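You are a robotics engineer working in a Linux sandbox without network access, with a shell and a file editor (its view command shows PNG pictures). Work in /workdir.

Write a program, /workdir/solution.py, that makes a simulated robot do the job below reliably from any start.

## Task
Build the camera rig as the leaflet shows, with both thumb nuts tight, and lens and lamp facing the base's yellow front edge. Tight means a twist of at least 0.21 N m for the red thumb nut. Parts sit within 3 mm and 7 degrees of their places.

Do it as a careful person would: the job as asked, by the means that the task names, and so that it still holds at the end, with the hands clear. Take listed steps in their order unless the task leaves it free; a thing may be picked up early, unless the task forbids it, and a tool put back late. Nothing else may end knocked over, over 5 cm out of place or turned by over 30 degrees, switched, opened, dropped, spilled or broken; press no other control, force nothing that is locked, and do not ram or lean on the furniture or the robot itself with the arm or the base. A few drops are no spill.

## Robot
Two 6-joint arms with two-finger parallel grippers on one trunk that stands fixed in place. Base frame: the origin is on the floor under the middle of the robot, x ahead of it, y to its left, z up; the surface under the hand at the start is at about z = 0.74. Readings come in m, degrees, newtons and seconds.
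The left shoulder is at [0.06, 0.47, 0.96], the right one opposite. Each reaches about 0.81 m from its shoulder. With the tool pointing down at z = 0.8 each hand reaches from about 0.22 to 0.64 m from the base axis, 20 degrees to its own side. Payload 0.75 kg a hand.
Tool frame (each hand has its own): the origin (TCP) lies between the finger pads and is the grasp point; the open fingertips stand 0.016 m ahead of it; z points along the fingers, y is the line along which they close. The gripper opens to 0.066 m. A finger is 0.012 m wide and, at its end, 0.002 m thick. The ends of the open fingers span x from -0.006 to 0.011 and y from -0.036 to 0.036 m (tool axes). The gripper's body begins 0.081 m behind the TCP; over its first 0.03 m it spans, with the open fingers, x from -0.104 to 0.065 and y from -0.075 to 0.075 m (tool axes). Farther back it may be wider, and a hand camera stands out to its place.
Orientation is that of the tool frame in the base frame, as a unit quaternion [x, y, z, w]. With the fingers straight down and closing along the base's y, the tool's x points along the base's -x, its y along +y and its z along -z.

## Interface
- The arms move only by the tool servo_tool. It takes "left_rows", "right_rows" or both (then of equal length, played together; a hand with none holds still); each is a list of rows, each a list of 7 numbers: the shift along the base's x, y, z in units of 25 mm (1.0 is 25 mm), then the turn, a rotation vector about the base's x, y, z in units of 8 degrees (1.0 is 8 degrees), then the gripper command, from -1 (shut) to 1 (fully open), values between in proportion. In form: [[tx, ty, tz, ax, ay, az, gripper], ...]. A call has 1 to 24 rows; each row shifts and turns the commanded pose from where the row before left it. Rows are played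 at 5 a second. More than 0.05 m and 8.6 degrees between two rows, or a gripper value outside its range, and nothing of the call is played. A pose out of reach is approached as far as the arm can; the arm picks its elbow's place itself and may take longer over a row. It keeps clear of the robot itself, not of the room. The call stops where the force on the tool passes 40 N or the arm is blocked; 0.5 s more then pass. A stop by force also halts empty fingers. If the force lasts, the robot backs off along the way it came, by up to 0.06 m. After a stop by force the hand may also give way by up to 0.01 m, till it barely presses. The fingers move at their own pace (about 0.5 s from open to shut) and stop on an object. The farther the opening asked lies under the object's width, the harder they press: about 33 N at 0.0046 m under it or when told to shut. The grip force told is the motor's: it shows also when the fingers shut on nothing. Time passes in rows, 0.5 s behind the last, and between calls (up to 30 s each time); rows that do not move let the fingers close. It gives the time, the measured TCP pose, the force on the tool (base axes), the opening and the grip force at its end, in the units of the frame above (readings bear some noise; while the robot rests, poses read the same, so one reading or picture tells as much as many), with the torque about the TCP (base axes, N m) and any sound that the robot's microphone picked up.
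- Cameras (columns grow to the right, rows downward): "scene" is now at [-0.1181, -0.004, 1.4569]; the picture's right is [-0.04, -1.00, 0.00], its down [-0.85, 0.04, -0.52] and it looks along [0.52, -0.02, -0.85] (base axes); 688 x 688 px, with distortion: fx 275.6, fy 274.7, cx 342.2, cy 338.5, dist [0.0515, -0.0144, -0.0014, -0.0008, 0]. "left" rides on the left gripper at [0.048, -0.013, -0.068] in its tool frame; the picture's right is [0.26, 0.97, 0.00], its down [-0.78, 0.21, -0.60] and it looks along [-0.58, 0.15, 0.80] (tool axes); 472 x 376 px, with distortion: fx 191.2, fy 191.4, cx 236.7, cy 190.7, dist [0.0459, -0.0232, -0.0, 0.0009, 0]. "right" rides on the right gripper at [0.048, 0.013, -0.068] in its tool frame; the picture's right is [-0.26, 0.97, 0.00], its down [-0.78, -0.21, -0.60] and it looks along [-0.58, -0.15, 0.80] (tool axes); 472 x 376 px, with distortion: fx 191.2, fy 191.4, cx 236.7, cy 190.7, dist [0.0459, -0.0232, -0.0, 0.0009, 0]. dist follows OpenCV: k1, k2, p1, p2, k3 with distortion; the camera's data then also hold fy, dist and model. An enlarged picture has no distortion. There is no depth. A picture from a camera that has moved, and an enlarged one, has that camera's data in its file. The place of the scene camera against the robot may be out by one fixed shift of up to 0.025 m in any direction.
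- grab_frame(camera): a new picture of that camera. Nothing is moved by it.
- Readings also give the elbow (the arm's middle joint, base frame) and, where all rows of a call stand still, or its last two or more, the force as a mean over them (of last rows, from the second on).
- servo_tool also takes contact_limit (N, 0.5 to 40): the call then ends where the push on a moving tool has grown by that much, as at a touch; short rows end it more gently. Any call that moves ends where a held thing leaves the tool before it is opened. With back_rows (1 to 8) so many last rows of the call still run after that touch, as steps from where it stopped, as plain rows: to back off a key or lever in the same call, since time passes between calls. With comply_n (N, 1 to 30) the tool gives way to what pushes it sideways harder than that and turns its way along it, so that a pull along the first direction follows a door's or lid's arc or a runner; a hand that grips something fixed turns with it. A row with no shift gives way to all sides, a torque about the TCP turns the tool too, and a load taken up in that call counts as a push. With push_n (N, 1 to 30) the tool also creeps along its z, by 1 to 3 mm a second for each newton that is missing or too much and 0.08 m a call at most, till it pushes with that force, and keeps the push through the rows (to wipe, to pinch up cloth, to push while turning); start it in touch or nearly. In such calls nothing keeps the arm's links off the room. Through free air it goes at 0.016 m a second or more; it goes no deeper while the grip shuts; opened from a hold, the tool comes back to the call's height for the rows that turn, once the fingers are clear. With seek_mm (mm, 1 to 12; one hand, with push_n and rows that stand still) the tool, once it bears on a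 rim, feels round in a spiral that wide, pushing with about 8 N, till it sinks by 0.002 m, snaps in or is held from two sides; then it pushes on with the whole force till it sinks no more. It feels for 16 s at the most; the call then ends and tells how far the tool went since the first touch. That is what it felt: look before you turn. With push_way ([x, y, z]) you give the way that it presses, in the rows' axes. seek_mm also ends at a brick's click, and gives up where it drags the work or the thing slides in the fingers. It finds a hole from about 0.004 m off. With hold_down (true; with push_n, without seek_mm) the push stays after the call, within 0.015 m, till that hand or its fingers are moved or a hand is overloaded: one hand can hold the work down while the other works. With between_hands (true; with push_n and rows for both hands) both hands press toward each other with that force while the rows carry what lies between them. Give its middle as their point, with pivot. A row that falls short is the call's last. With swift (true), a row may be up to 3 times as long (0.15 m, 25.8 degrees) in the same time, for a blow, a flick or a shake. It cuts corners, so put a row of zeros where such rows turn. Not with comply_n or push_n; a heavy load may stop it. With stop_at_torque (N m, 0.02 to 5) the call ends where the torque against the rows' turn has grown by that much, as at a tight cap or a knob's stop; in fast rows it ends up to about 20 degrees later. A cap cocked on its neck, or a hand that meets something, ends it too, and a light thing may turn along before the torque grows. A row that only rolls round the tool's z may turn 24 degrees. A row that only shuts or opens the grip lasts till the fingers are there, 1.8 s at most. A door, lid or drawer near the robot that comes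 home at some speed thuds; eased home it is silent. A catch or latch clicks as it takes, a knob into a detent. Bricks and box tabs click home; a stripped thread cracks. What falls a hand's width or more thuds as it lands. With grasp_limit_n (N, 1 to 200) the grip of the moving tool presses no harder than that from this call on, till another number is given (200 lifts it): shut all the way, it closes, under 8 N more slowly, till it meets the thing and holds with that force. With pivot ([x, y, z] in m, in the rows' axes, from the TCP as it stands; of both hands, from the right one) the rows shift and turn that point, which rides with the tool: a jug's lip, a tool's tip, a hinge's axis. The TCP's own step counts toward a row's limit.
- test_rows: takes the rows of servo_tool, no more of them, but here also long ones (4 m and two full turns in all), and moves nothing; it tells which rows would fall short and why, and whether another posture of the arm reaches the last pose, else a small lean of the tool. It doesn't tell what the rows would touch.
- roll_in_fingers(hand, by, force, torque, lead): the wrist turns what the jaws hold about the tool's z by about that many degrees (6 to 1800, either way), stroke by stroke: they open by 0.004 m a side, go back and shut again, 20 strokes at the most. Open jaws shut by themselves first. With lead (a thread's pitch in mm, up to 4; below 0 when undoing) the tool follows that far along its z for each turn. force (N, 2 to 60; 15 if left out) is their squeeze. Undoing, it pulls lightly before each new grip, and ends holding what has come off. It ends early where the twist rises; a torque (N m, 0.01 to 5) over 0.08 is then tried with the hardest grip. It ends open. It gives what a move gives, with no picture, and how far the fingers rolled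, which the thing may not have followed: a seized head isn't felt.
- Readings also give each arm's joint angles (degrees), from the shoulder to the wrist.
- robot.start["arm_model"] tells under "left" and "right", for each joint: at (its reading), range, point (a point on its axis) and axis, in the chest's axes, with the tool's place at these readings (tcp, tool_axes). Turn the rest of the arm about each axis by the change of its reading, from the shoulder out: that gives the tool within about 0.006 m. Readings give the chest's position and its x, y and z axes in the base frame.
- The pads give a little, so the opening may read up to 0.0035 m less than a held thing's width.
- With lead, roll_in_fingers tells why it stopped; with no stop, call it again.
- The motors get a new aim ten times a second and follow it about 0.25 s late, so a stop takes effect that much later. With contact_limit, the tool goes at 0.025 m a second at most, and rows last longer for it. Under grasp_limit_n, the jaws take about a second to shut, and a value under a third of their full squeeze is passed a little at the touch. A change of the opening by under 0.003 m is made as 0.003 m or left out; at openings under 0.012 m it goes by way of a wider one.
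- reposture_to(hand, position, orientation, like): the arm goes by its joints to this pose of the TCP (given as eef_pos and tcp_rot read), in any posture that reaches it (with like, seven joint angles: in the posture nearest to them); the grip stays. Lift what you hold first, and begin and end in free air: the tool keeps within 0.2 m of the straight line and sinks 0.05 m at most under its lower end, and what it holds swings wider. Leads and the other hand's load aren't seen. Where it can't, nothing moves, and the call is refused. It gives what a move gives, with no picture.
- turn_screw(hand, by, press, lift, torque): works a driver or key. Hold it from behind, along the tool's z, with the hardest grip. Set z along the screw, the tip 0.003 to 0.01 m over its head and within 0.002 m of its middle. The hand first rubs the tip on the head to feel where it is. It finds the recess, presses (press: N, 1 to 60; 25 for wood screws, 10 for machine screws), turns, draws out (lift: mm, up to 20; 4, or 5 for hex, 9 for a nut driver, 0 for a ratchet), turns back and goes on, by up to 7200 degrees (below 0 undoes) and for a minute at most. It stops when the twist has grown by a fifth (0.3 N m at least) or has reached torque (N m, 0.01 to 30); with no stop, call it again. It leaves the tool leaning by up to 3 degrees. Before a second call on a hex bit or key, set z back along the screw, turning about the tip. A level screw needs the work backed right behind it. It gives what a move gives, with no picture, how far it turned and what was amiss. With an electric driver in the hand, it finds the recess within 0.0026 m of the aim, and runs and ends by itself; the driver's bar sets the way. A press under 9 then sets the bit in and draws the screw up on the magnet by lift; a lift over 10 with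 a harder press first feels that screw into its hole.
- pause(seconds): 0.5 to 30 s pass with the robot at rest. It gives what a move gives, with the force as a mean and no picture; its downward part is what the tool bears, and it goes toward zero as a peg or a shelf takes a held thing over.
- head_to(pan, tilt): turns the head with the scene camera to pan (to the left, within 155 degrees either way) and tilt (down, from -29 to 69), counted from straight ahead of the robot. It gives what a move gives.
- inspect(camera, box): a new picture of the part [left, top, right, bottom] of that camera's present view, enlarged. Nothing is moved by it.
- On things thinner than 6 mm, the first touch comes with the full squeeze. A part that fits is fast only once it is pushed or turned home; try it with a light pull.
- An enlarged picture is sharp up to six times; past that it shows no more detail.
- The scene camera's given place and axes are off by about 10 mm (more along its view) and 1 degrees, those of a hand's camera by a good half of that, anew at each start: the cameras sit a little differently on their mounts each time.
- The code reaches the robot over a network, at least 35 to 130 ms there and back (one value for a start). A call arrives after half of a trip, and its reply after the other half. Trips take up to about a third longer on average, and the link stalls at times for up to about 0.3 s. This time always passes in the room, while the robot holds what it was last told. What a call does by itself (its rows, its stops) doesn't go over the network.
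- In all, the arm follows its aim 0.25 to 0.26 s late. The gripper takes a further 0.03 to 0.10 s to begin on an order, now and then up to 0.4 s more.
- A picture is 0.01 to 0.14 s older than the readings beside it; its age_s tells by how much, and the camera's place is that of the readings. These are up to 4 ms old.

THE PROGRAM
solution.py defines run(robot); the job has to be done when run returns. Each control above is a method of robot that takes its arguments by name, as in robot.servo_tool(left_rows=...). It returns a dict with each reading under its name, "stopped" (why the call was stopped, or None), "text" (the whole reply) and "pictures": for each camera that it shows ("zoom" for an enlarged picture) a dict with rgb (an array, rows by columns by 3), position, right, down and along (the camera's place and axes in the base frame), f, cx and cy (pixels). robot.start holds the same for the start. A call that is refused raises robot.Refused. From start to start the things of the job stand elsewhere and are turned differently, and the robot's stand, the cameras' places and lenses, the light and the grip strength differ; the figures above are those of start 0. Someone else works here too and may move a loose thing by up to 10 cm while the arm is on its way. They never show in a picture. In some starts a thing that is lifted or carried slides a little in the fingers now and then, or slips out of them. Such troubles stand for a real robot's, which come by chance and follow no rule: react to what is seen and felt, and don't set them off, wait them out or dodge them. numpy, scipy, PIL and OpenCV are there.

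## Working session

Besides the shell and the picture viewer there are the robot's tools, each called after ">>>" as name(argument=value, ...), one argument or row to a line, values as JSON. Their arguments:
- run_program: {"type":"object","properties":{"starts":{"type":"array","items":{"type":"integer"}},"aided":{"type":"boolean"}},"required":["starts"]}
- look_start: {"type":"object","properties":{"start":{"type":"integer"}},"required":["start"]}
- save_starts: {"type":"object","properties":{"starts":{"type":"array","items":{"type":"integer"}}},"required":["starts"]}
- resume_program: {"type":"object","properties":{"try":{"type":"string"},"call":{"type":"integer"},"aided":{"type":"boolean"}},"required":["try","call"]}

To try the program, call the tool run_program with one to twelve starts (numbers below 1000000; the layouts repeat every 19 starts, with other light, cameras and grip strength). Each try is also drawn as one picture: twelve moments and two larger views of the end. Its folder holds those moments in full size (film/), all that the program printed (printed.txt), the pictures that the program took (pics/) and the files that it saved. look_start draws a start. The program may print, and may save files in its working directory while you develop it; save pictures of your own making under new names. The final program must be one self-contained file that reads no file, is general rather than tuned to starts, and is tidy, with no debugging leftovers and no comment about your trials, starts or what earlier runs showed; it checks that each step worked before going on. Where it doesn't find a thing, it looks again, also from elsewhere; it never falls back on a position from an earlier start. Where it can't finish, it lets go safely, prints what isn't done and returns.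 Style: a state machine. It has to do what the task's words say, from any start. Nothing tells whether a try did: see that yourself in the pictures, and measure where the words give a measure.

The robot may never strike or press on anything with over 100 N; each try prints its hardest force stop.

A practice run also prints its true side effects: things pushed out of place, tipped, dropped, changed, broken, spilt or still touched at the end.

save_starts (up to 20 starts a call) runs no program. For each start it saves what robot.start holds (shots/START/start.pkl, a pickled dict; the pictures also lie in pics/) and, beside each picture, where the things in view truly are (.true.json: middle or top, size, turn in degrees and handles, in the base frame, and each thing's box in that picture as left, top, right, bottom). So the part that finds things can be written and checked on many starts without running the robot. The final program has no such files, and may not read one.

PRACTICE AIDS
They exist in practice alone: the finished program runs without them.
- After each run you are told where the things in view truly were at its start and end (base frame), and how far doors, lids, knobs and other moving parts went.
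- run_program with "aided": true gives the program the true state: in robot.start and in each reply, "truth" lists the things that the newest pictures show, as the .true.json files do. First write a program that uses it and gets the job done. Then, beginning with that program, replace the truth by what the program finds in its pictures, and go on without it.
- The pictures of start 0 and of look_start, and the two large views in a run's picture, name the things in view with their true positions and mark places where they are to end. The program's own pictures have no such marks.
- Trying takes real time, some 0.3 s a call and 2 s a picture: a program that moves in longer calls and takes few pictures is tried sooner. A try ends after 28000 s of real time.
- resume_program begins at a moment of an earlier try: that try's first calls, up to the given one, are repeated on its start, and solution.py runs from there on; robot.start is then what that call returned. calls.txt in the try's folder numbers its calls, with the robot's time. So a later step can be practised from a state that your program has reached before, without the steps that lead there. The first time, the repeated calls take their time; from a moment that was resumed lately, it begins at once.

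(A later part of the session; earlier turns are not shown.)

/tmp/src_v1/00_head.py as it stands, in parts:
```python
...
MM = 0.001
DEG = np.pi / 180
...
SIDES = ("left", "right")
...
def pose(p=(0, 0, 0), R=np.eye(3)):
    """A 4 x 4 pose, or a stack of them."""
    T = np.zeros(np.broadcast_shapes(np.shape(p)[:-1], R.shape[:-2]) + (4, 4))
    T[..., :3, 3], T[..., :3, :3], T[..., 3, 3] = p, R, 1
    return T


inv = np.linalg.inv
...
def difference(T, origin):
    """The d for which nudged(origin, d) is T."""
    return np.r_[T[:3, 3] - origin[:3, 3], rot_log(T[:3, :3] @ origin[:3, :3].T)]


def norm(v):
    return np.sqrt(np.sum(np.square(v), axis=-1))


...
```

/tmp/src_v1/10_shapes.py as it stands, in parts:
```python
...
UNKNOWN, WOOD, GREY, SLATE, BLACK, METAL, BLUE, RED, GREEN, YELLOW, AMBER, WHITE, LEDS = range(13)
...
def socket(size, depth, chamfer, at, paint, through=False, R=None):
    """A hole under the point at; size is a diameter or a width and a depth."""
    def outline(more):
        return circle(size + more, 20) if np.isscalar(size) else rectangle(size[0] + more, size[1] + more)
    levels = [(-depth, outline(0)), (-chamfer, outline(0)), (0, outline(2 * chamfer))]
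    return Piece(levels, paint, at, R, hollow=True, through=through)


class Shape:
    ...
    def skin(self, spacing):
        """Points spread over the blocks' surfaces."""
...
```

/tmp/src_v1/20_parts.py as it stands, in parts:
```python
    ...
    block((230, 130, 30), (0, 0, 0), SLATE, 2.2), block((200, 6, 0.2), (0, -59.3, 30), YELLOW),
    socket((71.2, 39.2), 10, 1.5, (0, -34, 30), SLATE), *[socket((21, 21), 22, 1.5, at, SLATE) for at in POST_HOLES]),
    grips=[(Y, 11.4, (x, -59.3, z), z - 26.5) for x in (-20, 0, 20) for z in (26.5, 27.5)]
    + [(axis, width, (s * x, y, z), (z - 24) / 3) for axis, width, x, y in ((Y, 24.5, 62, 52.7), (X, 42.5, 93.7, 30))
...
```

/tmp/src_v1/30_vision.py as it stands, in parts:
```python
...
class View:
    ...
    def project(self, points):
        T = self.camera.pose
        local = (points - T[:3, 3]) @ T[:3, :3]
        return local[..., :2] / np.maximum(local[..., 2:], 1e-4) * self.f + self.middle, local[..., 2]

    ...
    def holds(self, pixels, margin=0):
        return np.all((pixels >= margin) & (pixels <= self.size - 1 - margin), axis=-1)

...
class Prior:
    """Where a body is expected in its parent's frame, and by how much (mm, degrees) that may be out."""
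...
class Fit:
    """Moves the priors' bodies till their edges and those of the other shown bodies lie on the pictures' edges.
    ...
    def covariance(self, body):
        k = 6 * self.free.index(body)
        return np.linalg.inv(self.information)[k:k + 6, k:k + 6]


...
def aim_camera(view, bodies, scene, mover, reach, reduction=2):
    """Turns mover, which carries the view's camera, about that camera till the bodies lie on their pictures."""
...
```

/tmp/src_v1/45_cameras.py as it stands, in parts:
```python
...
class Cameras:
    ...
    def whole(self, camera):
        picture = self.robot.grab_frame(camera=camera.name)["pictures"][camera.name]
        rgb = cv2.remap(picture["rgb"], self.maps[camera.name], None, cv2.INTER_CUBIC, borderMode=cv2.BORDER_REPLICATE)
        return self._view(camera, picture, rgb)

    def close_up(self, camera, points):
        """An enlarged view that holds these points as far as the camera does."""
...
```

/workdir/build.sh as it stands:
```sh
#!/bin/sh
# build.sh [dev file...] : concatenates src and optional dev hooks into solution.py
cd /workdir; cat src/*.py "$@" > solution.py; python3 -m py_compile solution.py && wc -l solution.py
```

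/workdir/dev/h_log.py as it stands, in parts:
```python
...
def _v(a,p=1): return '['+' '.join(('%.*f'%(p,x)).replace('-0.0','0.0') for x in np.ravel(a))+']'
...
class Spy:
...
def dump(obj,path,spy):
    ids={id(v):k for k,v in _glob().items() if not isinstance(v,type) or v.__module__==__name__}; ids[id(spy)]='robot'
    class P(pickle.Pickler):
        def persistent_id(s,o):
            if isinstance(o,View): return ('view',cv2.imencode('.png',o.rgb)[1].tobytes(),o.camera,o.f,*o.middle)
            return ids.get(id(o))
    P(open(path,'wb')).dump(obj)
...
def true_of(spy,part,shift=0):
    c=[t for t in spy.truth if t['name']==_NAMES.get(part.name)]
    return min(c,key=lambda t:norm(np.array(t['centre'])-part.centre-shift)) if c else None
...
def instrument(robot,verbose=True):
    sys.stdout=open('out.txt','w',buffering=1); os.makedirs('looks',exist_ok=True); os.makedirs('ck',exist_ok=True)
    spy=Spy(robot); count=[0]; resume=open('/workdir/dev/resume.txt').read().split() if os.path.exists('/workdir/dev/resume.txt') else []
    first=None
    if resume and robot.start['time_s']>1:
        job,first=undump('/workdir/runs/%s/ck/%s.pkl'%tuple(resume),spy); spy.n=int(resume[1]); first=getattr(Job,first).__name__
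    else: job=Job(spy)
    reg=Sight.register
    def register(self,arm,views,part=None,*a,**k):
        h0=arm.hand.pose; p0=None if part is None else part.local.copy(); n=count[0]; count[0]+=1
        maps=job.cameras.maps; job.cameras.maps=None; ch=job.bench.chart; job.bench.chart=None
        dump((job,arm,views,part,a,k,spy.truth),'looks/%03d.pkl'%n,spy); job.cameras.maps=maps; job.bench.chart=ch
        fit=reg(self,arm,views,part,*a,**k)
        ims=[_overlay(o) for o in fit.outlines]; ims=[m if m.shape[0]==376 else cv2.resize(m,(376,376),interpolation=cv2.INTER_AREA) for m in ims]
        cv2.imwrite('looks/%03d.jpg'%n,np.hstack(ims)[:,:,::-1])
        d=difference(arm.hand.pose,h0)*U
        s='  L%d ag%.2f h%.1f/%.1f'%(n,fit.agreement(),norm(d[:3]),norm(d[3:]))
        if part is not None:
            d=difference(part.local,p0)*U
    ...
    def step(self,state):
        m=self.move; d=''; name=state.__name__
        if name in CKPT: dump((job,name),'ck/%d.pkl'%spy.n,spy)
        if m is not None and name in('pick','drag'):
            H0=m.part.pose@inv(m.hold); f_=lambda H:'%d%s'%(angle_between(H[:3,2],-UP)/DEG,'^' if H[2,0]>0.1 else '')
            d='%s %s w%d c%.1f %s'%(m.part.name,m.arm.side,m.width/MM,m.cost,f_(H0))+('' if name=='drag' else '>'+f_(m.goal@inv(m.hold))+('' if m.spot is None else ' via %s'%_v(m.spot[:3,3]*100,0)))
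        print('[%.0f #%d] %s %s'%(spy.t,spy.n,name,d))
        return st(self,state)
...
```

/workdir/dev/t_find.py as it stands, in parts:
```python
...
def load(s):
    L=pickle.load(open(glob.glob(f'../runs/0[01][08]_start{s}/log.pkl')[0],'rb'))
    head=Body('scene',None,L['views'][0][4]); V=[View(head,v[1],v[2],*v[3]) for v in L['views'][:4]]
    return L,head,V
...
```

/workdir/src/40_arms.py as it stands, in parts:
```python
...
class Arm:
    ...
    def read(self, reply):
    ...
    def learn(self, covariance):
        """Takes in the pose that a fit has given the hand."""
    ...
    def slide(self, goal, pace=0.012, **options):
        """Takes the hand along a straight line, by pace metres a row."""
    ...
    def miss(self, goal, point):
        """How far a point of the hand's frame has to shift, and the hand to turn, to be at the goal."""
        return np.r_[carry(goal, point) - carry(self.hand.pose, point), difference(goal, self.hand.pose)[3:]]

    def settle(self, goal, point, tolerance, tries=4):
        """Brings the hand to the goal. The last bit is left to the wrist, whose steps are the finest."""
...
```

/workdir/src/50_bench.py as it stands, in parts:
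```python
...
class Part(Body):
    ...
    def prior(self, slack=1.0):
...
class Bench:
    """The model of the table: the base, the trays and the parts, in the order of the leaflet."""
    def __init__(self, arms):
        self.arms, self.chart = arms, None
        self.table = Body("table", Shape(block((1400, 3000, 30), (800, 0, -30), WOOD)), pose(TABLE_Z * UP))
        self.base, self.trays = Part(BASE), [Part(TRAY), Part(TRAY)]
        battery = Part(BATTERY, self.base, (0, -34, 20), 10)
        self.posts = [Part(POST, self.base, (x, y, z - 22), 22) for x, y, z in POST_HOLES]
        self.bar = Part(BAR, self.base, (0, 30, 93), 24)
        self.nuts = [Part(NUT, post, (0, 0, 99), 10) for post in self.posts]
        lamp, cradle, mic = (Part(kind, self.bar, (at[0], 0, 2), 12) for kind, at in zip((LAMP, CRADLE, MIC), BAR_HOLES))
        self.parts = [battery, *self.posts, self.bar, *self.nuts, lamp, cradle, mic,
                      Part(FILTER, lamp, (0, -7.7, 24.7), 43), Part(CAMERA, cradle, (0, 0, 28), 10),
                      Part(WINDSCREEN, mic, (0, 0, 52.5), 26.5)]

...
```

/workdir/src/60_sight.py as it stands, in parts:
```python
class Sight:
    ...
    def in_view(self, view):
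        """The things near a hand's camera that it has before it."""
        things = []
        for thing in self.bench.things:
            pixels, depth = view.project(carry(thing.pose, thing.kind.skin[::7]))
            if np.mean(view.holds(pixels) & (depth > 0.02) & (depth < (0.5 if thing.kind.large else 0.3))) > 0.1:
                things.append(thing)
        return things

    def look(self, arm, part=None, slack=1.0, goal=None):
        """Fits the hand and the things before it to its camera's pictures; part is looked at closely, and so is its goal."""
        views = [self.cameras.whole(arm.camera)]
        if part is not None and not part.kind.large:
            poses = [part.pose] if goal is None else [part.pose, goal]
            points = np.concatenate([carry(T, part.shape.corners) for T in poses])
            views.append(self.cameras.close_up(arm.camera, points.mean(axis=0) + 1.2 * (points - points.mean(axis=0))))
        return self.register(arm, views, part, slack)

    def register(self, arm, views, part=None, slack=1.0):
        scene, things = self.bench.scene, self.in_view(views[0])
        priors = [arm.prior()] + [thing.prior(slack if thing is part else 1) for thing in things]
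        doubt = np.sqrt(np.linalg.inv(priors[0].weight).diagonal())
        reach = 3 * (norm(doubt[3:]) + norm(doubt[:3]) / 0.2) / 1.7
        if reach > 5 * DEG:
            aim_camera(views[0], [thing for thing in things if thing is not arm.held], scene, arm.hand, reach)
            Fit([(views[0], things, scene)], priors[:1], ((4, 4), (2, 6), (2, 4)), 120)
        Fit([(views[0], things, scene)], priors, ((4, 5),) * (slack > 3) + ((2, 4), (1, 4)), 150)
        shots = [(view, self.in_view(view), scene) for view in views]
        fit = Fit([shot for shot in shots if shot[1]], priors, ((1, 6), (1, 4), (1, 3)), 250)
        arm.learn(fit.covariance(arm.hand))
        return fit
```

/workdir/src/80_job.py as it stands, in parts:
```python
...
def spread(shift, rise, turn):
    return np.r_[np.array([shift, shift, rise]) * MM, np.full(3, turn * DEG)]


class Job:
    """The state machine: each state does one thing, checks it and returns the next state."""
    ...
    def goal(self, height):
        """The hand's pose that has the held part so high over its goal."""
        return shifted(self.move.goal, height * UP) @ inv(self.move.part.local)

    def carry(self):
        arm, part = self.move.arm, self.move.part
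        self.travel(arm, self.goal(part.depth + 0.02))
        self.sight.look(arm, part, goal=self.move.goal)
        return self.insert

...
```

```bash
cd /workdir; sed -n '8,$p' runs/012_start31/out.txt | cut -c1-150
```

```text
[64 #38] choose 
[64 #38] drag base left w11 c0.0 14^
  L6 ag0.74 h2.8/0.4 s0.80 d1.2/0.0 E[0 -0 0] t0
   slide [2.2 -3.4 5.1]/1.3
  L7 ag0.71 h0.5/0.2 s0.77 d0.1/0.1 E[0 0 0] t0
   settle [0.2 0.6 1.1]/0.2
   slide [-2.3 0.2 -2.8]/0.4
  L8 ag0.71 h0.3/0.2 s0.77 d0.2/0.1 E[0 0 0] t0
   settle [0.9 1.1 -0.6]/0.2
   grip 13.1 28N
   slide [0.1 -0.5 1.3]/0.5
  L9 ag0.74 h1.2/0.1 s0.80 d8.6/0.7 E[0 0 0] t0
[103 #67] choose 
[103 #67] pick battery right w38 c0.3 0>0
  L10 ag0.81 h3.7/0.3 s0.79 d0.9/1.2 E[4 -3 0] t0
   slide [0.5 -1.8 0.2]/0.4
  L11 ag0.79 h0.4/0.1 s0.78 d0.6/1.2 E[4 -3 0] t0
   settle [1.0 -0.5 0.7]/0.3
   slide [-1.3 0.7 -1.9]/0.1
  L12 ag0.74 h0.4/0.0 s0.73 d0.2/0.0 E[4 -3 0] t0
   settle [-0.2 -0.8 -0.8]/0.3
   grip 37.3 28N
   slide [0.8 -1.1 0.1]/0.3
  L13 ag0.74 h0.2/0.0 s0.69 d1.3/1.4 off[120.0 -315.5 44.5 0.7 2.4 165.9] E[4 -3 0] t0
[126 #85] carry 
  L14 ag0.73 h2.5/0.1 s0.71 d0.8/1.9 off[-1.9 4.5 33.1 -1.3 -0.4 -0.2] E[0 -1 1] t1
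[134 #89] insert 
   slide [-1.1 -0.5 -2.0]/0.4
  L15 ag0.67 h0.1/0.0 s0.64 d0.6/0.5 off[0.6 1.2 17.7 -0.1 0.4 0.3] E[-0 -1 1] t1
   settle [-0.8 -1.5 -1.1]/0.2
  L16 ag0.65 h0.2/0.1 s0.61 d0.1/0.7 off[0.6 2.3 16.4 0.6 0.3 0.6] E[-0 -0 1] t1
   settle [-1.1 -0.1 -1.4]/0.3
  L17 ag0.66 h0.1/0.1 s0.60 d0.2/0.6 off[0.7 0.6 16.5 0.3 0.2 0.8] E[-0 -0 0] t1
   settle [0.5 0.4 0.0]/0.4
  L18 ag0.66 h0.1/0.0 s0.61 d0.1/0.4 off[-0.9 0.6 15.3 -0.3 0.3 -0.6] E[0 -0 1] t1
   settle [-0.3 0.1 0.1]/0.4
   slide [-1.3 1.2 0.2]/0.2 F[1 2 1]
   slide [-1.3 0.5 -5.4]/0.4 F[-2 -6 7]
  L19 ag0.69 h0.1/0.0 s0.67 d0.6/1.3 off[1.6 -0.2 2.1 1.2 -0.6 -0.9] E[1 -1 0] t1
   slide [-0.6 1.2 3.2]/0.4
  L20 ag0.71 h0.3/0.0 s0.70 d1.1/1.3 seat[-0.6 1.9 1.5 0.3 -0.1 -0.8] E[0 -0 0] t0
[158 #120] choose 
[158 #120] pick post left w20 c0.0 0>0
  L21 ag0.70 h1.7/0.7 s0.70 d0.5/0.4 E[-1 5 1] t0
   slide [-0.7 0.1 -0.3]/0.1
  L22 ag0.70 h0.4/0.2 s0.67 d0.3/0.6 E[-1 5 1] t0
   settle [-0.3 -0.2 0.4]/0.6
   slide [0.6 -0.7 1.4]/0.3
  L23 ag0.68 h0.4/0.1 s0.68 d0.3/0.6 E[-1 5 0] t0
   settle [0.8 -0.7 0.5]/0.1
   grip 19.1 28N
   slide [1.4 0.0 1.2]/0.3
  L24 ag0.69 h0.3/0.2 s0.73 d0.5/0.9 off[195.9 246.0 40.2 0.2 -0.5 -174.6] E[-1 5 -0] t0
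[181 #138] carry 
  L25 ag0.71 h1.3/0.7 s0.66 d0.0/0.4 off[2.1 -2.7 42.6 -0.5 -1.1 0.0] E[-0 -1 0] t2
[191 #142] insert 
   slide [1.5 0.5 0.3]/0.6
  L26 ag0.70 h0.2/0.1 s0.68 d0.3/0.2 off[-1.6 -0.3 27.3 -0.5 0.0 -0.5] E[0 -0 -0] t1
   settle [-1.1 -0.3 0.1]/0.1
  L27 ag0.70 h0.2/0.1 s0.67 d0.1/0.2 off[0.8 0.8 27.1 0.2 0.0 0.2] E[-1 0 -1] t0
   settle [0.3 0.4 0.0]/0.3
  L28 ag0.70 h0.1/0.0 s0.67 d0.1/0.1 off[-0.4 -0.1 27.2 -0.1 0.2 -0.1] E[-1 -0 -0] t0
   slide [-0.1 0.6 -1.6]/0.1 F[1 -1 2]
   slide [0.2 0.7 -4.8]/0.2 F[0 -0 9]
  L29 ag0.70 h0.1/0.0 s0.69 d1.1/1.0 off[-0.4 0.6 1.8 0.8 0.4 -0.3] E[-0 0 -1] t0
   slide [0.3 0.0 -1.2]/0.2
  L30 ag0.74 h0.2/0.2 s0.72 d1.9/0.5 seat[-1.0 -0.7 -0.1 -0.3 1.0 0.0] E[0 0 -2] t0
[207 #163] choose 
[207 #163] pick post left w20 c0.2 14>14
  L31 ag0.67 h0.6/0.4 s0.57 d0.7/1.0 E[-1 3 1] t0
   slide [1.3 1.4 2.8]/0.3
  L32 ag0.63 h0.4/0.1 s0.55 d0.2/0.2 E[-1 3 1] t0
   settle [0.7 0.1 0.2]/0.4
   slide [0.4 0.0 -1.6]/0.2
  L33 ag0.64 h0.5/0.1 s0.60 d0.4/0.1 E[-1 3 1] t0
   settle [-0.3 0.3 -0.5]/0.1
   grip 19.1 29N
   slide [0.9 0.0 1.7]/0.3
  L34 ag0.71 h0.6/0.1 s0.68 d0.4/0.3 off[197.8 298.6 39.9 0.2 0.6 95.1] E[-1 4 1] t0
[223 #179] carry 
  L35 ag0.74 h1.0/0.6 s0.70 d0.5/0.5 off[3.0 -0.5 43.1 -0.4 0.0 -0.3] E[1 -0 -1] t1
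[228 #182] insert 
   slide [-0.9 -0.2 0.2]/0.3
  L36 ag0.76 h0.1/0.0 s0.73 d0.1/0.1 off[0.8 0.3 26.9 -0.1 -0.1 -0.1] E[1 -1 -1] t1
   settle [0.4 0.3 -0.5]/0.1
  L37 ag0.76 h0.3/0.0 s0.75 d0.1/0.1 off[-0.1 -0.2 27.6 -0.1 0.1 -0.2] E[1 -0 0] t1
   slide [-0.5 0.9 -1.5]/0.1 F[1 0 3]
   slide [-1.1 2.0 -4.5]/0.6 F[2 -1 8]
  L38 ag0.78 h0.4/0.2 s0.78 d1.0/0.9 off[0.7 -0.6 2.0 0.2 0.0 0.2] E[1 -0 -1] t1
   slide [-0.8 0.8 -0.1]/0.2
  L39 ag0.74 h0.1/0.1 s0.66 d1.5/1.2 seat[-0.6 0.2 1.2 -0.2 1.3 0.6] E[1 0 -0] t0
[242 #199] choose 
[242 #199] pick bar left w28 c0.5 0>0
  L40 ag0.71 h1.2/0.2 s0.72 d0.7/1.0 E[-2 3 -0] t0
   slide [1.1 1.0 1.3]/0.3
  L41 ag0.69 h0.3/0.2 s0.69 d0.2/0.2 E[-2 4 -0] t0
   settle [1.0 0.7 1.2]/0.6
   slide [-3.0 0.7 -1.0]/0.2
  L42 ag0.68 h0.2/0.1 s0.66 d0.5/0.6 E[-2 4 -0] t0
   settle [-0.6 -0.2 -0.4]/0.2
   grip 27.4 28N
   slide [-0.5 -0.5 -0.2]/0.3
  L43 ag0.71 h0.6/0.1 s0.77 d0.9/2.9 off[94.2 372.2 -28.5 3.0 -2.7 94.3] E[-2 4 -1] t0
[257 #214] carry 
  L44 ag0.70 h1.9/0.5 s0.68 d0.6/0.9 off[-1.8 0.0 44.1 -0.1 0.8 0.3] E[-1 -0 -1] t4
[263 #217] insert 
   slide [-1.7 0.2 0.2]/0.4
  L45 ag0.71 h0.5/0.1 s0.68 d0.2/1.0 off[2.4 0.2 29.3 -0.2 0.9 -0.5] E[-1 -0 -1] t3
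   settle [0.9 -0.4 0.8]/0.3
  L46 ag0.72 h0.4/0.1 s0.69 d0.3/0.1 off[-1.1 0.5 28.3 0.0 0.3 0.1] E[-1 0 -1] t2
   settle [0.5 -0.6 0.0]/0.2
  L47 ag0.71 h0.4/0.1 s0.69 d0.4/0.1 off[-0.2 0.1 28.4 -0.1 -0.2 0.0] E[-0 -0 -2] t2
   slide [1.1 1.0 -1.5]/0.4 F[1 -2 1]
   slide [0.0 0.9 -3.7]/0.6 F[-4 5 3]
  L48 ag0.69 h0.3/0.1 s0.69 d0.3/0.4 off[0.2 -0.6 0.6 -0.4 0.4 0.0] E[-1 -0 -2] t2
   slide [-0.5 1.4 -1.8]/0.4
  L49 ag0.71 h1.4/0.2 s0.73 d1.8/1.6 seat[0.5 0.1 2.4 1.1 0.3 -0.1] E[0 0 0] t0
ck 241
VERDICT base [0.326, 0.017, 0.755] -87.0 | batt[-0.7 2.0 1.0] y179 t0 | post[-0.6 -0.7 1.5] y179 t0 | post[0.6 -1.2 1.5] y-90 t0 | bar[0.6 0.0 2.0] y0
END t=288 calls=244 cpu=15
```

```bash
cd /workdir && sed -n '/pick bar/,$p' runs/012_start26/out.txt | cut -c1-150; grep -n "^\[" runs/012_start26/out.txt | grep -E "pick|drag|recover"
```

```text
[224 #198] pick bar left w28 c0.8 14>15
  L41 ag0.72 h1.0/0.1 s0.72 d0.7/0.6 E[-0 4 -0] t0
   slide [-2.7 1.5 -1.8]/0.2
  L42 ag0.75 h0.2/0.1 s0.77 d0.5/0.1 E[0 3 -0] t0
   settle [-0.4 0.6 -1.3]/0.4
   slide [-1.4 1.0 -1.8]/0.3
  L43 ag0.77 h0.4/0.1 s0.77 d0.2/0.2 E[0 4 -0] t0
   settle [-1.0 -1.0 0.2]/0.2
   grip 27.4 28N
   slide [0.2 0.1 1.1]/0.2
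  L44 ag0.75 h0.7/0.0 s0.84 d0.5/0.4 off[112.2 351.5 -29.6 0.0 0.1 100.4] E[0 4 0] t0
[240 #213] carry 
  L45 ag0.79 h1.0/0.7 s0.80 d0.1/0.1 off[0.8 1.7 44.6 -0.3 -0.1 0.3] E[-1 1 -1] t1
[247 #217] insert 
   slide [1.3 -1.0 1.8]/0.4
  L46 ag0.80 h0.4/0.2 s0.82 d0.1/0.0 off[-1.9 0.9 27.4 0.4 -0.2 0.2] E[-2 -0 -1] t1
   settle [1.4 -2.2 0.7]/0.8
  L47 ag0.79 h0.6/0.2 s0.83 d0.0/0.0 off[-2.5 2.0 28.1 0.7 0.3 0.3] E[-2 -0 -1] t1
   settle [-0.3 0.0 0.8]/0.5
  L48 ag0.79 h0.3/0.1 s0.81 d0.1/0.1 off[-0.5 -0.4 28.5 -0.1 -0.4 0.4] E[-3 1 -2] t1
   settle [-0.4 -0.8 1.7]/0.3
  L49 ag0.80 h0.3/0.1 s0.82 d0.1/0.1 off[-0.2 0.6 27.3 0.2 -0.1 0.0] E[-3 1 -2] t0
   settle [-0.4 0.7 -0.7]/0.1
   slide [-1.2 1.9 -5.0]/0.6 F[2 -5 9]
   slide [-2.7 8.9 -27.3]/3.1 F[-1 0 20]
  L50 ag0.80 h0.6/0.1 s0.81 d0.6/2.8 off[3.4 -9.1 25.8 -0.2 -0.8 -0.5] E[-2 0 -1] t0
   slide [-1.2 0.3 -2.3]/0.4
  L51 ag0.37 h0.2/0.1 s0.10 d29.1/7.8 seat[-1.4 0.4 -1.1 -0.4 4.9 -6.4] E[-62 -4 85] t90
ck 248
VERDICT base [0.316, -0.028, 0.755] -93.0 | batt[0.6 3.0 1.0] y0 t0 | post[0.3 0.8 1.5] y0 t0 | post[0.5 0.3 1.5] y-90 t0 | bar[-7.8 61.7 -86.0] y-4 t
END t=278 calls=251 cpu=13
9:[61 #37] drag base right w11 c0.0 15^
21:[96 #66] pick battery right w38 c0.2 0>0
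50:[148 #122] pick post left w20 c0.1 0>0
78:[190 #164] pick post left w20 c0.7 30>30
102:[224 #198] pick bar left w28 c0.8 14>15
```

```bash
cd /workdir && python3 - <<'E'
import cv2,numpy as np
a=[cv2.imread(f'runs/012_start26/looks/{n:03d}.jpg') for n in (42,49)]+[cv2.imread(f'runs/012_start31/looks/{n:03d}.jpg') for n in (47,18)]
im=np.vstack([np.hstack(a[:2]),np.hstack(a[2:])]); cv2.imwrite('pics/a.png',im); print(im.shape)
E
cat dev/meas2.py | head -70
```

```text
(752, 1888, 3)
from meas1 import *
import copy
def pts_of(shape,o,m,T):
    e=shape.edges[o.source[m,0].astype(int)]; sh=o.source[m,1:2]
    p=e[:,:3]+(e[:,3:6]-e[:,:3])*sh; bt=e[:,6:9]+e[:,9:12]
    eye=carry(inv(T),o.view.camera.pose[:3,3]); out=unit(np.cross(e[:,3:6]-e[:,:3],eye-p))
    out=np.where(o.rim[m,None],out*np.sign(dot(out,bt))[:,None],unit(bt))
    return carry(T,p-e[:,12:13]*bt/(1+dot(e[:,6:9],e[:,9:12]))[:,None]+e[:,12:13]*out)
def bundle(S,P,make,priors,its,sig=2.0,fixed=(),anchor=None):
    """S: list of (view,bodies,scene)"""
    keys=[(n,k) for n in P for k in P[n] if (n,k) not in fixed]; P0=anchor or copy.deepcopy(P)
    free=[p.body for p in priors]; nb=6*len(free); N=nb+len(keys)+1
    for reach,width in its:
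        shapes={n:make(n,P[n]) for n in P}
        ds={(n,k):make(n,{**P[n],k:P[n][k]+0.05}) for n,k in keys}
        for v,B,scene in S:
            for b in scene:
                if b.name in shapes: b.shape=shapes[b.name]
        H=np.zeros((N,N)); g=np.zeros(N); ag=[]; outs=[]
        for v,B,scene in S:
            o=Outline(v,B,scene,5.0,300).match(reach); outs.append(o)
            if not len(o.points): continue
            loc=[b for b in free if b in v.camera.lineage() or any(b in x.lineage() for i,x in enumerate(B) if (o.owner==i).any())]
            J=o.jacobian(loc); idx=[6*free.index(b)+j for b in loc for j in range(6)]; cols={}
            for i,b in enumerate(B):
                m=o.owner==i
                if not m.any() or b.name not in P: continue
                u0=v.project(pts_of(b.shape,o,m,b.pose))[0]
                for k in P[b.name]:
                    if (b.name,k) in ds:
                        c=cols.setdefault(nb+keys.index((b.name,k)),np.zeros(len(m)))
                        c[m]=dot(v.project(pts_of(ds[b.name,k],o,m,b.pose))[0]-u0,o.normals[m])/0.05
            cols[N-1]=np.sign(o.step.mean(1))*-1.0
            J=np.c_[J,np.array(list(cols.values())).T]; idx+=list(cols)
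            sc=v.f/o.depth*MM
            sh=o.worth*np.exp(-0.5*o.offsets**2/((width*sc)[:,None]**2+0.8**2)); sh*=(1/(1.2**2+(0.3*sc)**2))[:,None]/(sh.sum(1,keepdims=True)+0.25)
            H[np.ix_(idx,idx)]+=J.T@(J*sh.sum(1)[:,None]); g[idx]+=J.T@(sh*o.offsets).sum(1); ag.append(o.agreement().mean())
        for k,p in enumerate(priors):
            H[6*k:6*k+6,6*k:6*k+6]+=p.weight; g[6*k:6*k+6]-=p.weight@difference(p.body.local,p.at)
        for i,(n,k) in enumerate(keys):
            H[nb+i,nb+i]+=1/sig**2; g[nb+i]-=(P[n][k]-P0[n][k])/sig**2
        H[-1,-1]+=1
        d=np.linalg.solve(H,g)*1.3
        for k,b in enumerate(free): b.local=nudged(b.local,d[6*k:6*k+6])
        for i,(n,k) in enumerate(keys): P[n][k]=max(P[n][k]+d[nb+i],0.05) if k in('r','c','hc','rc','pc') else P[n][k]+d[nb+i]
        print('agree %.3f bias %.2f'%(np.mean(ag),d[-1]),end='; ')
    sd=np.sqrt(np.diag(np.linalg.inv(H)))[nb:]; print()
    for n in P: print(n,' '.join('%s=%.1f%s'%(k,P[n][k],'?' if (n,k) in keys and sd[keys.index((n,k))]>0.3 else '') for k in P[n]))
    return outs
def build():
    S=[];priors=[];tags=[]
    for st in (9,11):
        B,shots=load(st); cams=pickle.load(open(f'cams{st}.pkl','rb'))
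        truth,_=pickle.load(open(f'/workdir/runs/005_start{st}/log.pkl','rb'))
        for b in B: priors.append(Prior(b,[1,1,0.1] if b.name not in('post','lamp','filter','cradle','mic') else [1,1,0.4],[0.05,0.05,1] if b.name not in('post','lamp','filter','cradle','mic') else [1,1,1]))
        V=[]
        for s,(hp,cp,ag) in zip(shots,cams):
            hand=Body('hand',None,hp); cam=Body('cam',None,inv(hp)@cp,hand); priors.append(Prior(hand,10,3))
            fing=[Body('f',FING(k),pose((0,k*0.033,0)),hand) for k in(-1,1)]
            V.append((s,cam,fing))
        for t in truth:
            if t['tilt']:
                n=NAMES[t['name']]; sh=make(n,P[n]); best=(-1,)
                vs=[(to_view(s['zoom'],cam),fing) for s,cam,fing in V if s['name']==t['name']]
                for yaw in np.arange(0,360,90)+t['yaw']:
                    R=rot_z(yaw*DEG)@rot_x(t['tilt']*DEG); b=Body(n,sh,pose(np.array(t['centre'])-R@sh.centre,R))
                    f=Fit([(v,[b]) for v,_ in vs],[Prior(b,3,5)],B+[b,table],((4,8),(2,8),(2,5),(1,5)))
                    if f.support(b)[0]>best[0]: best=(f.support(b)[0],b,yaw)
                print(n,best[0],best[2]); B.append(best[1]); priors.append(Prior(best[1],3,5))
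        for s,cam,fing in V:
```

View /workdir/pics/a.png

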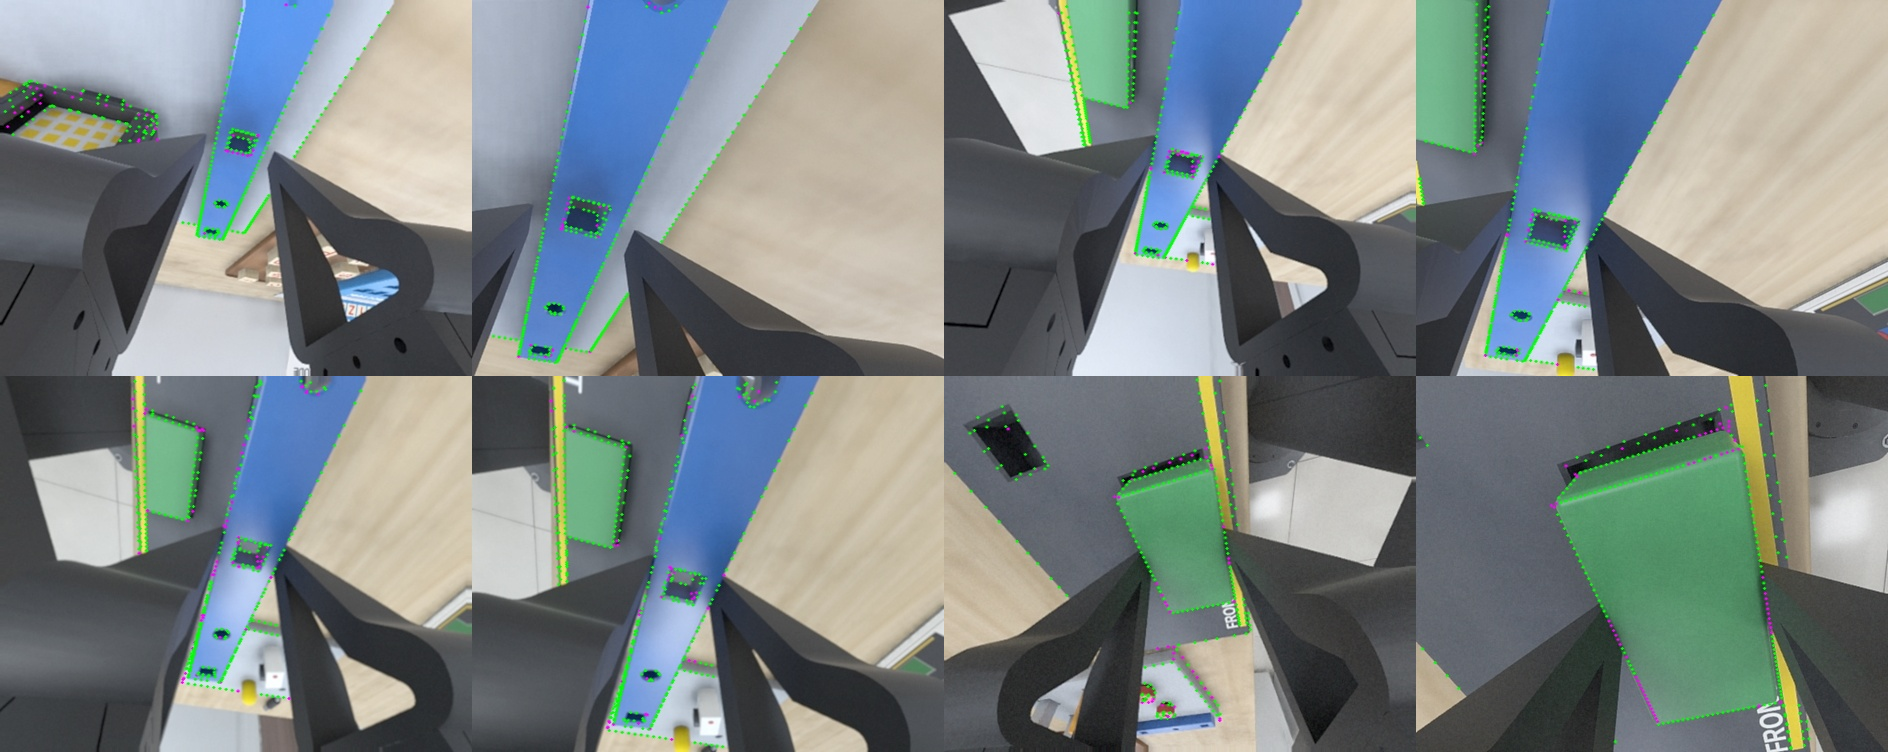

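```bash
cd /workdir && python3 - <<'E'
p='src/20_parts.py'; s=open(p).read()
s=s.replace("socket((71.2, 39.2), 10, 1.5, (0, -34, 30), SLATE), *[socket((21, 21), 22, 1.5, at, SLATE)","socket((71.2, 39.2), 9, 1.5, (0, -32, 30), SLATE), *[socket((21, 21), 20, 1.5, at, SLATE)")
s=s.replace("grips=[(Y, 11.4, (x, -59.3, z)","grips=[(Y, 13.4, (x, -58.3, z)")
open(p,'w').write(s)
p='src/50_bench.py'; s=open(p).read()
s=s.replace("(0, -34, 20), 10)","(0, -32, 21), 9)").replace("(x, y, z - 22), 22)","(x, y, z - 20), 20)").replace("(0, 30, 93), 24","(0, 30, 95), 24")
open(p,'w').write(s)
p='src/60_sight.py'; s=open(p).read()
old=s[s.index("    def look(self"):]
new='''    def look(self, arm, part=None, slack=1.0, goal=None):
        """Fits the hand and the things before it to its camera's pictures; part is looked at closely.

        A part on the way to its goal is also watched by the scene camera.
        """
        views = [self.cameras.whole(arm.camera)]
        if part is not None and not part.kind.large:
            points = np.concatenate([carry(T, part.shape.corners) for T in (part.pose, part.pose if goal is None else goal)])
            views.append(self.cameras.close_up(arm.camera, points.mean(axis=0) + 1.2 * (points - points.mean(axis=0))))
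            if goal is not None:
                views.append(self.cameras.close_up(self.cameras.head, np.r_[points, [self.bench.base.centre]]))
        return self.register(arm, views, part, slack)

    def register(self, arm, views, part=None, slack=1.0):
        scene, head = self.bench.scene, self.cameras.head
        shots = [(view, self.in_view(view), scene) for view in views]
        things = [thing for thing in self.bench.things if any(thing in shot[1] for shot in shots)]
        priors = [arm.prior()] + [thing.prior(slack if thing is part else 1) for thing in things]
        doubt = np.sqrt(np.linalg.inv(priors[0].weight).diagonal())
        reach = 3 * (norm(doubt[3:]) + norm(doubt[:3]) / 0.2) / 1.7
        if reach > 5 * DEG:
            aim_camera(views[0], [thing for thing in shots[0][1] if thing is not arm.held], scene, arm.hand, reach)
            Fit(shots[:1], priors[:1], ((4, 4), (2, 6), (2, 4)), 120)
        Fit(shots[:1], priors, ((4, 5),) * (slack > 3) + ((2, 4), (1, 4)), 150)
        if views[-1].camera is head:
            priors.append(Prior(head, 1, 0.2))
            Fit(shots[-1:], priors[-1:], ((2, 6),), 120)
        fit = Fit([shot for shot in shots if shot[1]], priors, ((1, 6), (1, 4), (1, 3)), 250)
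        arm.learn(fit.covariance(arm.hand))
        return fit
'''
s=s.replace(old,new)
s=s.replace('''        """The things near a hand's camera that it has before it."""
        things = []
        for thing in self.bench.things:
            pixels, depth = view.project(carry(thing.pose, thing.kind.skin[::7]))
            if np.mean(view.holds(pixels) & (depth > 0.02) & (depth < (0.5 if thing.kind.large else 0.3))) > 0.1:
''','''        """The things that a view shows large enough to be fitted."""
        things, scene_view = [], view.camera is self.cameras.head
        for thing in self.bench.things:
            pixels, depth = view.project(carry(thing.pose, thing.kind.skin[::7]))
            near = scene_view | (depth > 0.02) & (depth < (0.5 if thing.kind.large else 0.3))
            if np.mean(view.holds(pixels) & near) > 0.1:
''')
open(p,'w').write(s)
p='dev/h_log.py'; s=open(p).read()
s=s.replace("first=getattr(Job,first).__name__\n","first=getattr(Job,first).__name__\n        for p,f in zip(job.bench.parts,Bench({}).parts): p.seat=pose(f.seat[:3,3],p.seat[:3,:3]); p.depth=f.depth\n        fresh=Job(spy)\n        for o,f in [(job,fresh),(job.bench,fresh.bench)]+list(zip(job.bench.parts,fresh.bench.parts))+[(job.arms[k],fresh.arms[k]) for k in SIDES]:\n            for k,v in f.__dict__.items(): o.__dict__.setdefault(k,v)\n")
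open(p,'w').write(s)
E
cat > dev/h_e2.py <<'E'
def main(spy,job,state):
    B=job.bench
    for p in B.parts:
        if p.seated: p.local=p.seat.copy()
    while state!=job.insert: state=job.step(state)
    arm,part=job.move.arm,job.move.part; self=job
    arm.slide(self.goal(part.depth + 0.004), pace=0.006)
    for _ in range(4):
        self.sight.look(arm, part, goal=self.move.goal)
        foot, tolerance = part.local[:3, 3], spread(0.5, 1.5, 0.7)
        if np.all(np.abs(arm.miss(self.goal(part.depth + 0.004), foot)) < tolerance): break
        arm.settle(self.goal(part.depth + 0.004), foot, tolerance)
    arm.slide(self.goal(part.depth - 0.006), pace=0.002, touching=True)
    self.sight.look(arm, part, goal=self.move.goal)
    dump((job,'choose'),'ck/%d.pkl'%spy.n,spy); print('ck',spy.n)
    def show():
        spy.grab_frame(camera=arm.side); t=true_of(spy,part,spy.shift); print(spy.t,'nut',t['centre'],t['yaw'],t['tilt'],'hand',_v(difference(arm.hand.pose,h0)*U),'w%.1f'%(arm.width/MM),spy.last[arm.side+'_wrist_force'],spy.last[arm.side+'_wrist_torque'],_v(arm.q/DEG))
    h0=arm.hand.pose; show()
    for k in range(7):
        r=spy.roll_in_fingers(hand=arm.side,by=360,lead=1.5,torque=0.3); arm.read(r); show()
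        if k==0: print({k:v for k,v in r.items() if not k.startswith(('left','right'))})
E
echo "012_start31 241" > dev/resume.txt; ./build.sh dev/h_log.py dev/h_e2.py; sed -n '239,244p' runs/012_start31/calls.txt
```

```text
1873 solution.py
239 281.6 s servo_tool
240 281.7 s grab_frame
241 281.7 s inspect
242 287.2 s servo_tool
243 288.2 s servo_tool
244 288.3 s grab_frame
```

>>> resume_program(
  try="012_start31",
  call=241,
  aided=true,
)

```text
start 31: the program crashed; ended at 282 s after 0 calls; force stops 0; side effects: none; picture: runs/013_start31/film.png
truly, at the start (base frame, m): camera rig base middle [0.496, -0.014, 0.755], turned -97.0 degrees; square post middle [0.55, 0.322, 0.798], turned -83.0 degrees; square post middle [0.559, 0.252, 0.798], turned -83.0 degrees; blue cross bar middle [0.452, 0.385, 0.767], turned 7.0 degrees; camera cradle middle [0.621, -0.145, 0.758], turned -76.0 degrees; small camera middle [0.491, -0.242, 0.783], turned -70.0 degrees; small video lamp middle [0.471, 0.312, 0.783], turned -83.0 degrees; amber lamp filter middle [0.479, 0.247, 0.775], turned -83.0 degrees; stick microphone middle [0.601, -0.475, 0.751], turned -5.0 degrees; yellow windscreen middle [0.495, -0.36, 0.78], turned -90.0 degrees; green battery pack middle [0.41, -0.3, 0.772], turned -102.0 degrees; red thumb nut middle [0.386, 0.301, 0.767], turned -83.0 degrees; red thumb nut middle [0.395, 0.234, 0.767], turned -83.0 degrees; first gear tray middle [0.461, 0.31, 0.75], turned -83.0 degrees; second gear tray middle [0.49, -0.3, 0.75], turned -90.0 degrees
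truly, at the end (base frame, m): camera rig base middle [0.326, 0.017, 0.755], turned -87.0 degrees; square post middle [0.352, 0.081, 0.804], turned 92.0 degrees; square post middle [0.358, -0.044, 0.804], turned -177.0 degrees; blue cross bar middle [0.356, 0.018, 0.842], turned -87.0 degrees; camera cradle middle [0.621, -0.145, 0.758], turned -76.0 degrees; small camera middle [0.491, -0.242, 0.783], turned -70.0 degrees; small video lamp middle [0.471, 0.312, 0.783], turned -83.0 degrees; amber lamp filter middle [0.479, 0.247, 0.775], turned -83.0 degrees; stick microphone middle [0.601, -0.475, 0.751], turned -5.0 degrees; yellow windscreen middle [0.495, -0.36, 0.78], turned -90.0 degrees; green battery pack middle [0.294, 0.016, 0.773], turned 92.0 degrees; red thumb nut middle [0.386, 0.301, 0.767], turned -83.0 degrees; red thumb nut middle [0.395, 0.234, 0.767], turned -83.0 degrees; first gear tray middle [0.461, 0.311, 0.75], turned -83.0 degrees; second gear tray middle [0.49, -0.3, 0.75], turned -90.0 degrees; camera rig leaflet middle [0.792, 0.036, 0.873], turned -82.0 degrees
Traceback (most recent call last):
  File "solution.py", line 1846, in run
    spy,job,state=instrument(robot)
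                  ~~~~~~~~~~^^^^^^^
  File "solution.py", line 1781, in instrument
    fresh=Job(spy)
  File "solution.py", line 1555, in __init__
    self.arms = {side: Arm(robot, side) for side in SIDES}
                       ~~~^^^^^^^^^^^^^
  File "solution.py", line 780, in __init__
    self.mount = inv(shifted(forward(self.q), self.shoulder)) @ camera_pose(robot.start["pictures"][side])
                                                                            ~~~~~~~~~~~~~~~~~~~~~~~^^^^^^
KeyError: 'left'
```

```bash
cd /workdir && python3 - <<'E'
p='dev/h_log.py'; s=open(p).read()
s=s.replace("fresh=Job(spy)","spy.start=pickle.load(open('/workdir/shots/0/start.pkl','rb')); fresh=Job(spy)")
open(p,'w').write(s)
E
./build.sh dev/h_log.py dev/h_e2.py
```

```text
1873 solution.py
```

>>> resume_program(
  try="012_start31",
  call=241,
  aided=true,
)

```text
start 31: the program ran to its end; ended at 534 s after 41 calls; force stops 0; side effects: rg nut1 is still touched; rg bar is still touched; picture: runs/014_start31/film.png
truly, at the start (base frame, m): camera rig base middle [0.496, -0.014, 0.755], turned -97.0 degrees; square post middle [0.55, 0.322, 0.798], turned -83.0 degrees; square post middle [0.559, 0.252, 0.798], turned -83.0 degrees; blue cross bar middle [0.452, 0.385, 0.767], turned 7.0 degrees; camera cradle middle [0.621, -0.145, 0.758], turned -76.0 degrees; small camera middle [0.491, -0.242, 0.783], turned -70.0 degrees; small video lamp middle [0.471, 0.312, 0.783], turned -83.0 degrees; amber lamp filter middle [0.479, 0.247, 0.775], turned -83.0 degrees; stick microphone middle [0.601, -0.475, 0.751], turned -5.0 degrees; yellow windscreen middle [0.495, -0.36, 0.78], turned -90.0 degrees; green battery pack middle [0.41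, -0.3, 0.772], turned -102.0 degrees; red thumb nut middle [0.386, 0.301, 0.767], turned -83.0 degrees; red thumb nut middle [0.395, 0.234, 0.767], turned -83.0 degrees; first gear tray middle [0.461, 0.31, 0.75], turned -83.0 degrees; second gear tray middle [0.49, -0.3, 0.75], turned -90.0 degrees
truly, at the end (base frame, m): camera rig base middle [0.326, 0.017, 0.755], turned -87.0 degrees; square post middle [0.35, 0.077, 0.805], turned 93.0 degrees; square post middle [0.362, -0.046, 0.805], turned -177.0 degrees; blue cross bar middle [0.357, 0.013, 0.844], turned -82.0 degrees; camera cradle middle [0.621, -0.145, 0.758], turned -76.0 degrees; small camera middle [0.491, -0.242, 0.783], turned -70.0 degrees; small video lamp middle [0.471, 0.312, 0.783], turned -83.0 degrees; amber lamp filter middle [0.479, 0.247, 0.775], turned -83.0 degrees; stick microphone middle [0.601, -0.475, 0.751], turned -5.0 degrees; yellow windscreen middle [0.495, -0.36, 0.78], turned -90.0 degrees; green battery pack middle [0.294, 0.016, 0.773], turned 92.0 degrees; red thumb nut middle [0.386, 0.301, 0.767], turned -83.0 degrees; red thumb nut middle [0.346, 0.073, 0.863], turned -30.0 degrees; first gear tray middle [0.461, 0.311, 0.75], turned -83.0 degrees; second gear tray middle [0.49, -0.3, 0.75], turned -90.0 degrees; camera rig leaflet middle [0.792, 0.036, 0.873], turned -82.0 degrees
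```

```bash
cd /workdir && cut -c1-420 runs/014_start31/out.txt
```

```text
[0 #241] choose 
[0 #241] pick nut left w28 c0.0 0>0
  L0 ag0.64 h1.4/0.4 s0.48 d2.1/0.6 E[-1 1 0] t0
   slide [-0.8 -0.6 -0.6]/0.2
  L1 ag0.63 h0.3/0.0 s0.47 d0.3/0.1 E[-1 1 0] t0
   settle [-0.8 -0.9 -0.3]/0.3
   slide [0.4 -0.6 -0.2]/0.5
  L2 ag0.64 h0.1/0.0 s0.49 d0.1/0.2 E[-2 1 0] t0
   settle [0.5 -0.8 -0.3]/0.6
   grip 27.4 28N
   slide [-2.1 0.8 -3.0]/0.6
  L3 ag0.67 h0.2/0.1 s0.54 d1.2/0.5 off[43.5 153.1 -41.3 -0.9 -0.1 104.0] E[-1 1 0] t0
[294 #254] carry 
  L4 ag0.67 h0.6/0.6 s0.55 d1.1/0.4 off[3.7 -0.3 30.7 0.2 0.4 -0.2] E[-1 1 1] t1
   slide [-0.1 0.6 -0.1]/0.1
  L5 ag0.66 h0.1/0.1 s0.52 d0.3/0.4 off[0.4 -0.1 14.5 0.2 0.1 0.2] E[-0 0 1] t0
   slide [-0.9 1.4 -3.9]/0.6 F[2 -1 10]
  L6 ag0.65 h0.2/0.1 s0.52 d0.3/0.5 off[0.8 0.3 8.4 -0.5 0.0 -0.2] E[0 1 1] t1
ck 266
304.5 nut [0.353, 0.079, 0.864] 173.0 1 hand [0.0 0.0 0.0 0.0 0.0 0.0] w27.4 [1.9, -1.4, 9.6] [0.16, 0.12, 0.08] [-54.2 31.3 80.0 2.4 68.2 136.1]
   >> ['fingers rolled: 122.0', 'strokes: 3']
365.8 nut [0.352, 0.08, 0.864] 55.0 0 hand [2.8 -3.1 -7.9 1.8 0.0 -38.3] w65.8 [-1.7, 1.5, 0.8] [-0.06, -0.01, 0.3] [-54.6 33.3 78.1 3.3 69.1 173.7]
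{'stopped': None, 'text': 'time_s: 365.8\nleft_eef_pos: [0.3544, 0.0752, 0.8686]\nleft_tcp_rot: [0.908, -0.418, 0.01, -0.026]\nleft_wrist_force: [-1.7, 1.5, 0.8]\nleft_mean force: [-1.9, 1.47, 0.47]\nleft_wrist_torque: [-0.06, -0.01, 0.3]\nleft_width: 0.0658\nleft_finger_force: 0.1\nleft_joint angles: [54.6, 33.4, 0.0, 78.1, -3.3, 69.0, -173.7]\nleft_elbow: [0.1848, 0.2949, 1.1781]\nright_eef_pos: [0.2782, -0.6537, 1
   >> ['fingers rolled: 267.0', 'strokes: 6']
443.8 nut [0.353, 0.08, 0.863] 128.0 0 hand [2.5 -10.1 2.3 2.0 -0.3 -16.1] w65.5 [-1.2, 0.8, 0.7] [-0.02, -0.03, 0.02] [-55.2 33.8 75.3 3.6 71.7 150.9]
   >> ['fingers rolled: 182.0', 'strokes: 4']
517.7 nut [0.353, 0.08, 0.862] -45.0 0 hand [3.7 -6.1 -11.1 4.3 -0.1 -39.9] w65.8 [-3.0, 2.8, 0.2] [-0.06, -0.07, 0.31] [-55.5 35.0 75.9 5.4 70.9 173.7]
   !! roll_in_fingers the jaws are shut, and hold nothing []
   >> ['fingers rolled: 0.0', 'strokes: 0', 'stopped: the jaws are shut, and hold nothing']
527.1 nut [0.35, 0.076, 0.862] -34.0 3 hand [-2.5 -7.8 -10.8 4.3 0.7 -40.2] w33.1 [-1.8, -0.9, 2.4] [0.04, 0.12, 0.09] [-56.0 34.9 75.9 4.9 71.6 173.7]
   !! roll_in_fingers the jaws are shut, and hold nothing []
   >> ['fingers rolled: 0.0', 'strokes: 0', 'stopped: the jaws are shut, and hold nothing']
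529.3 nut [0.348, 0.075, 0.862] -33.0 4 hand [-4.8 -8.3 -10.2 4.3 1.0 -40.3] w32.2 [-4.6, 2.2, 1.4] [0.03, 0.12, 0.13] [-56.2 34.9 75.9 4.7 72.0 173.7]
   !! roll_in_fingers the jaws are shut, and hold nothing []
   >> ['fingers rolled: 0.0', 'strokes: 0', 'stopped: the jaws are shut, and hold nothing']
531.6 nut [0.346, 0.074, 0.863] -32.0 5 hand [-6.2 -8.6 -9.9 4.3 1.1 -40.4] w31.5 [-7.0, 5.9, -1.3] [-0.04, 0.12, 0.19] [-56.3 34.8 75.9 4.6 72.1 173.7]
   !! roll_in_fingers the jaws are shut, and hold nothing []
   >> ['fingers rolled: 0.0', 'strokes: 0', 'stopped: the jaws are shut, and hold nothing']
533.7 nut [0.346, 0.073, 0.863] -30.0 6 hand [-7.5 -7.3 -9.6 4.5 1.7 -40.3] w29.9 [-7.6, 6.8, -0.1] [-0.09, 0.12, 0.14] [-56.3 34.9 75.8 4.4 72.8 173.7]
VERDICT base [0.326, 0.017, 0.755] -87.0 | batt[-0.7 0.0 24.0] y179 t0 | post[3.3 -2.9 0.5] y-180 t6 | post[2.8 2.7 0.5] y-90 t6 | bar[5.6 0.7 2.0] y4 t2
END t=534 calls=282 cpu=3
```

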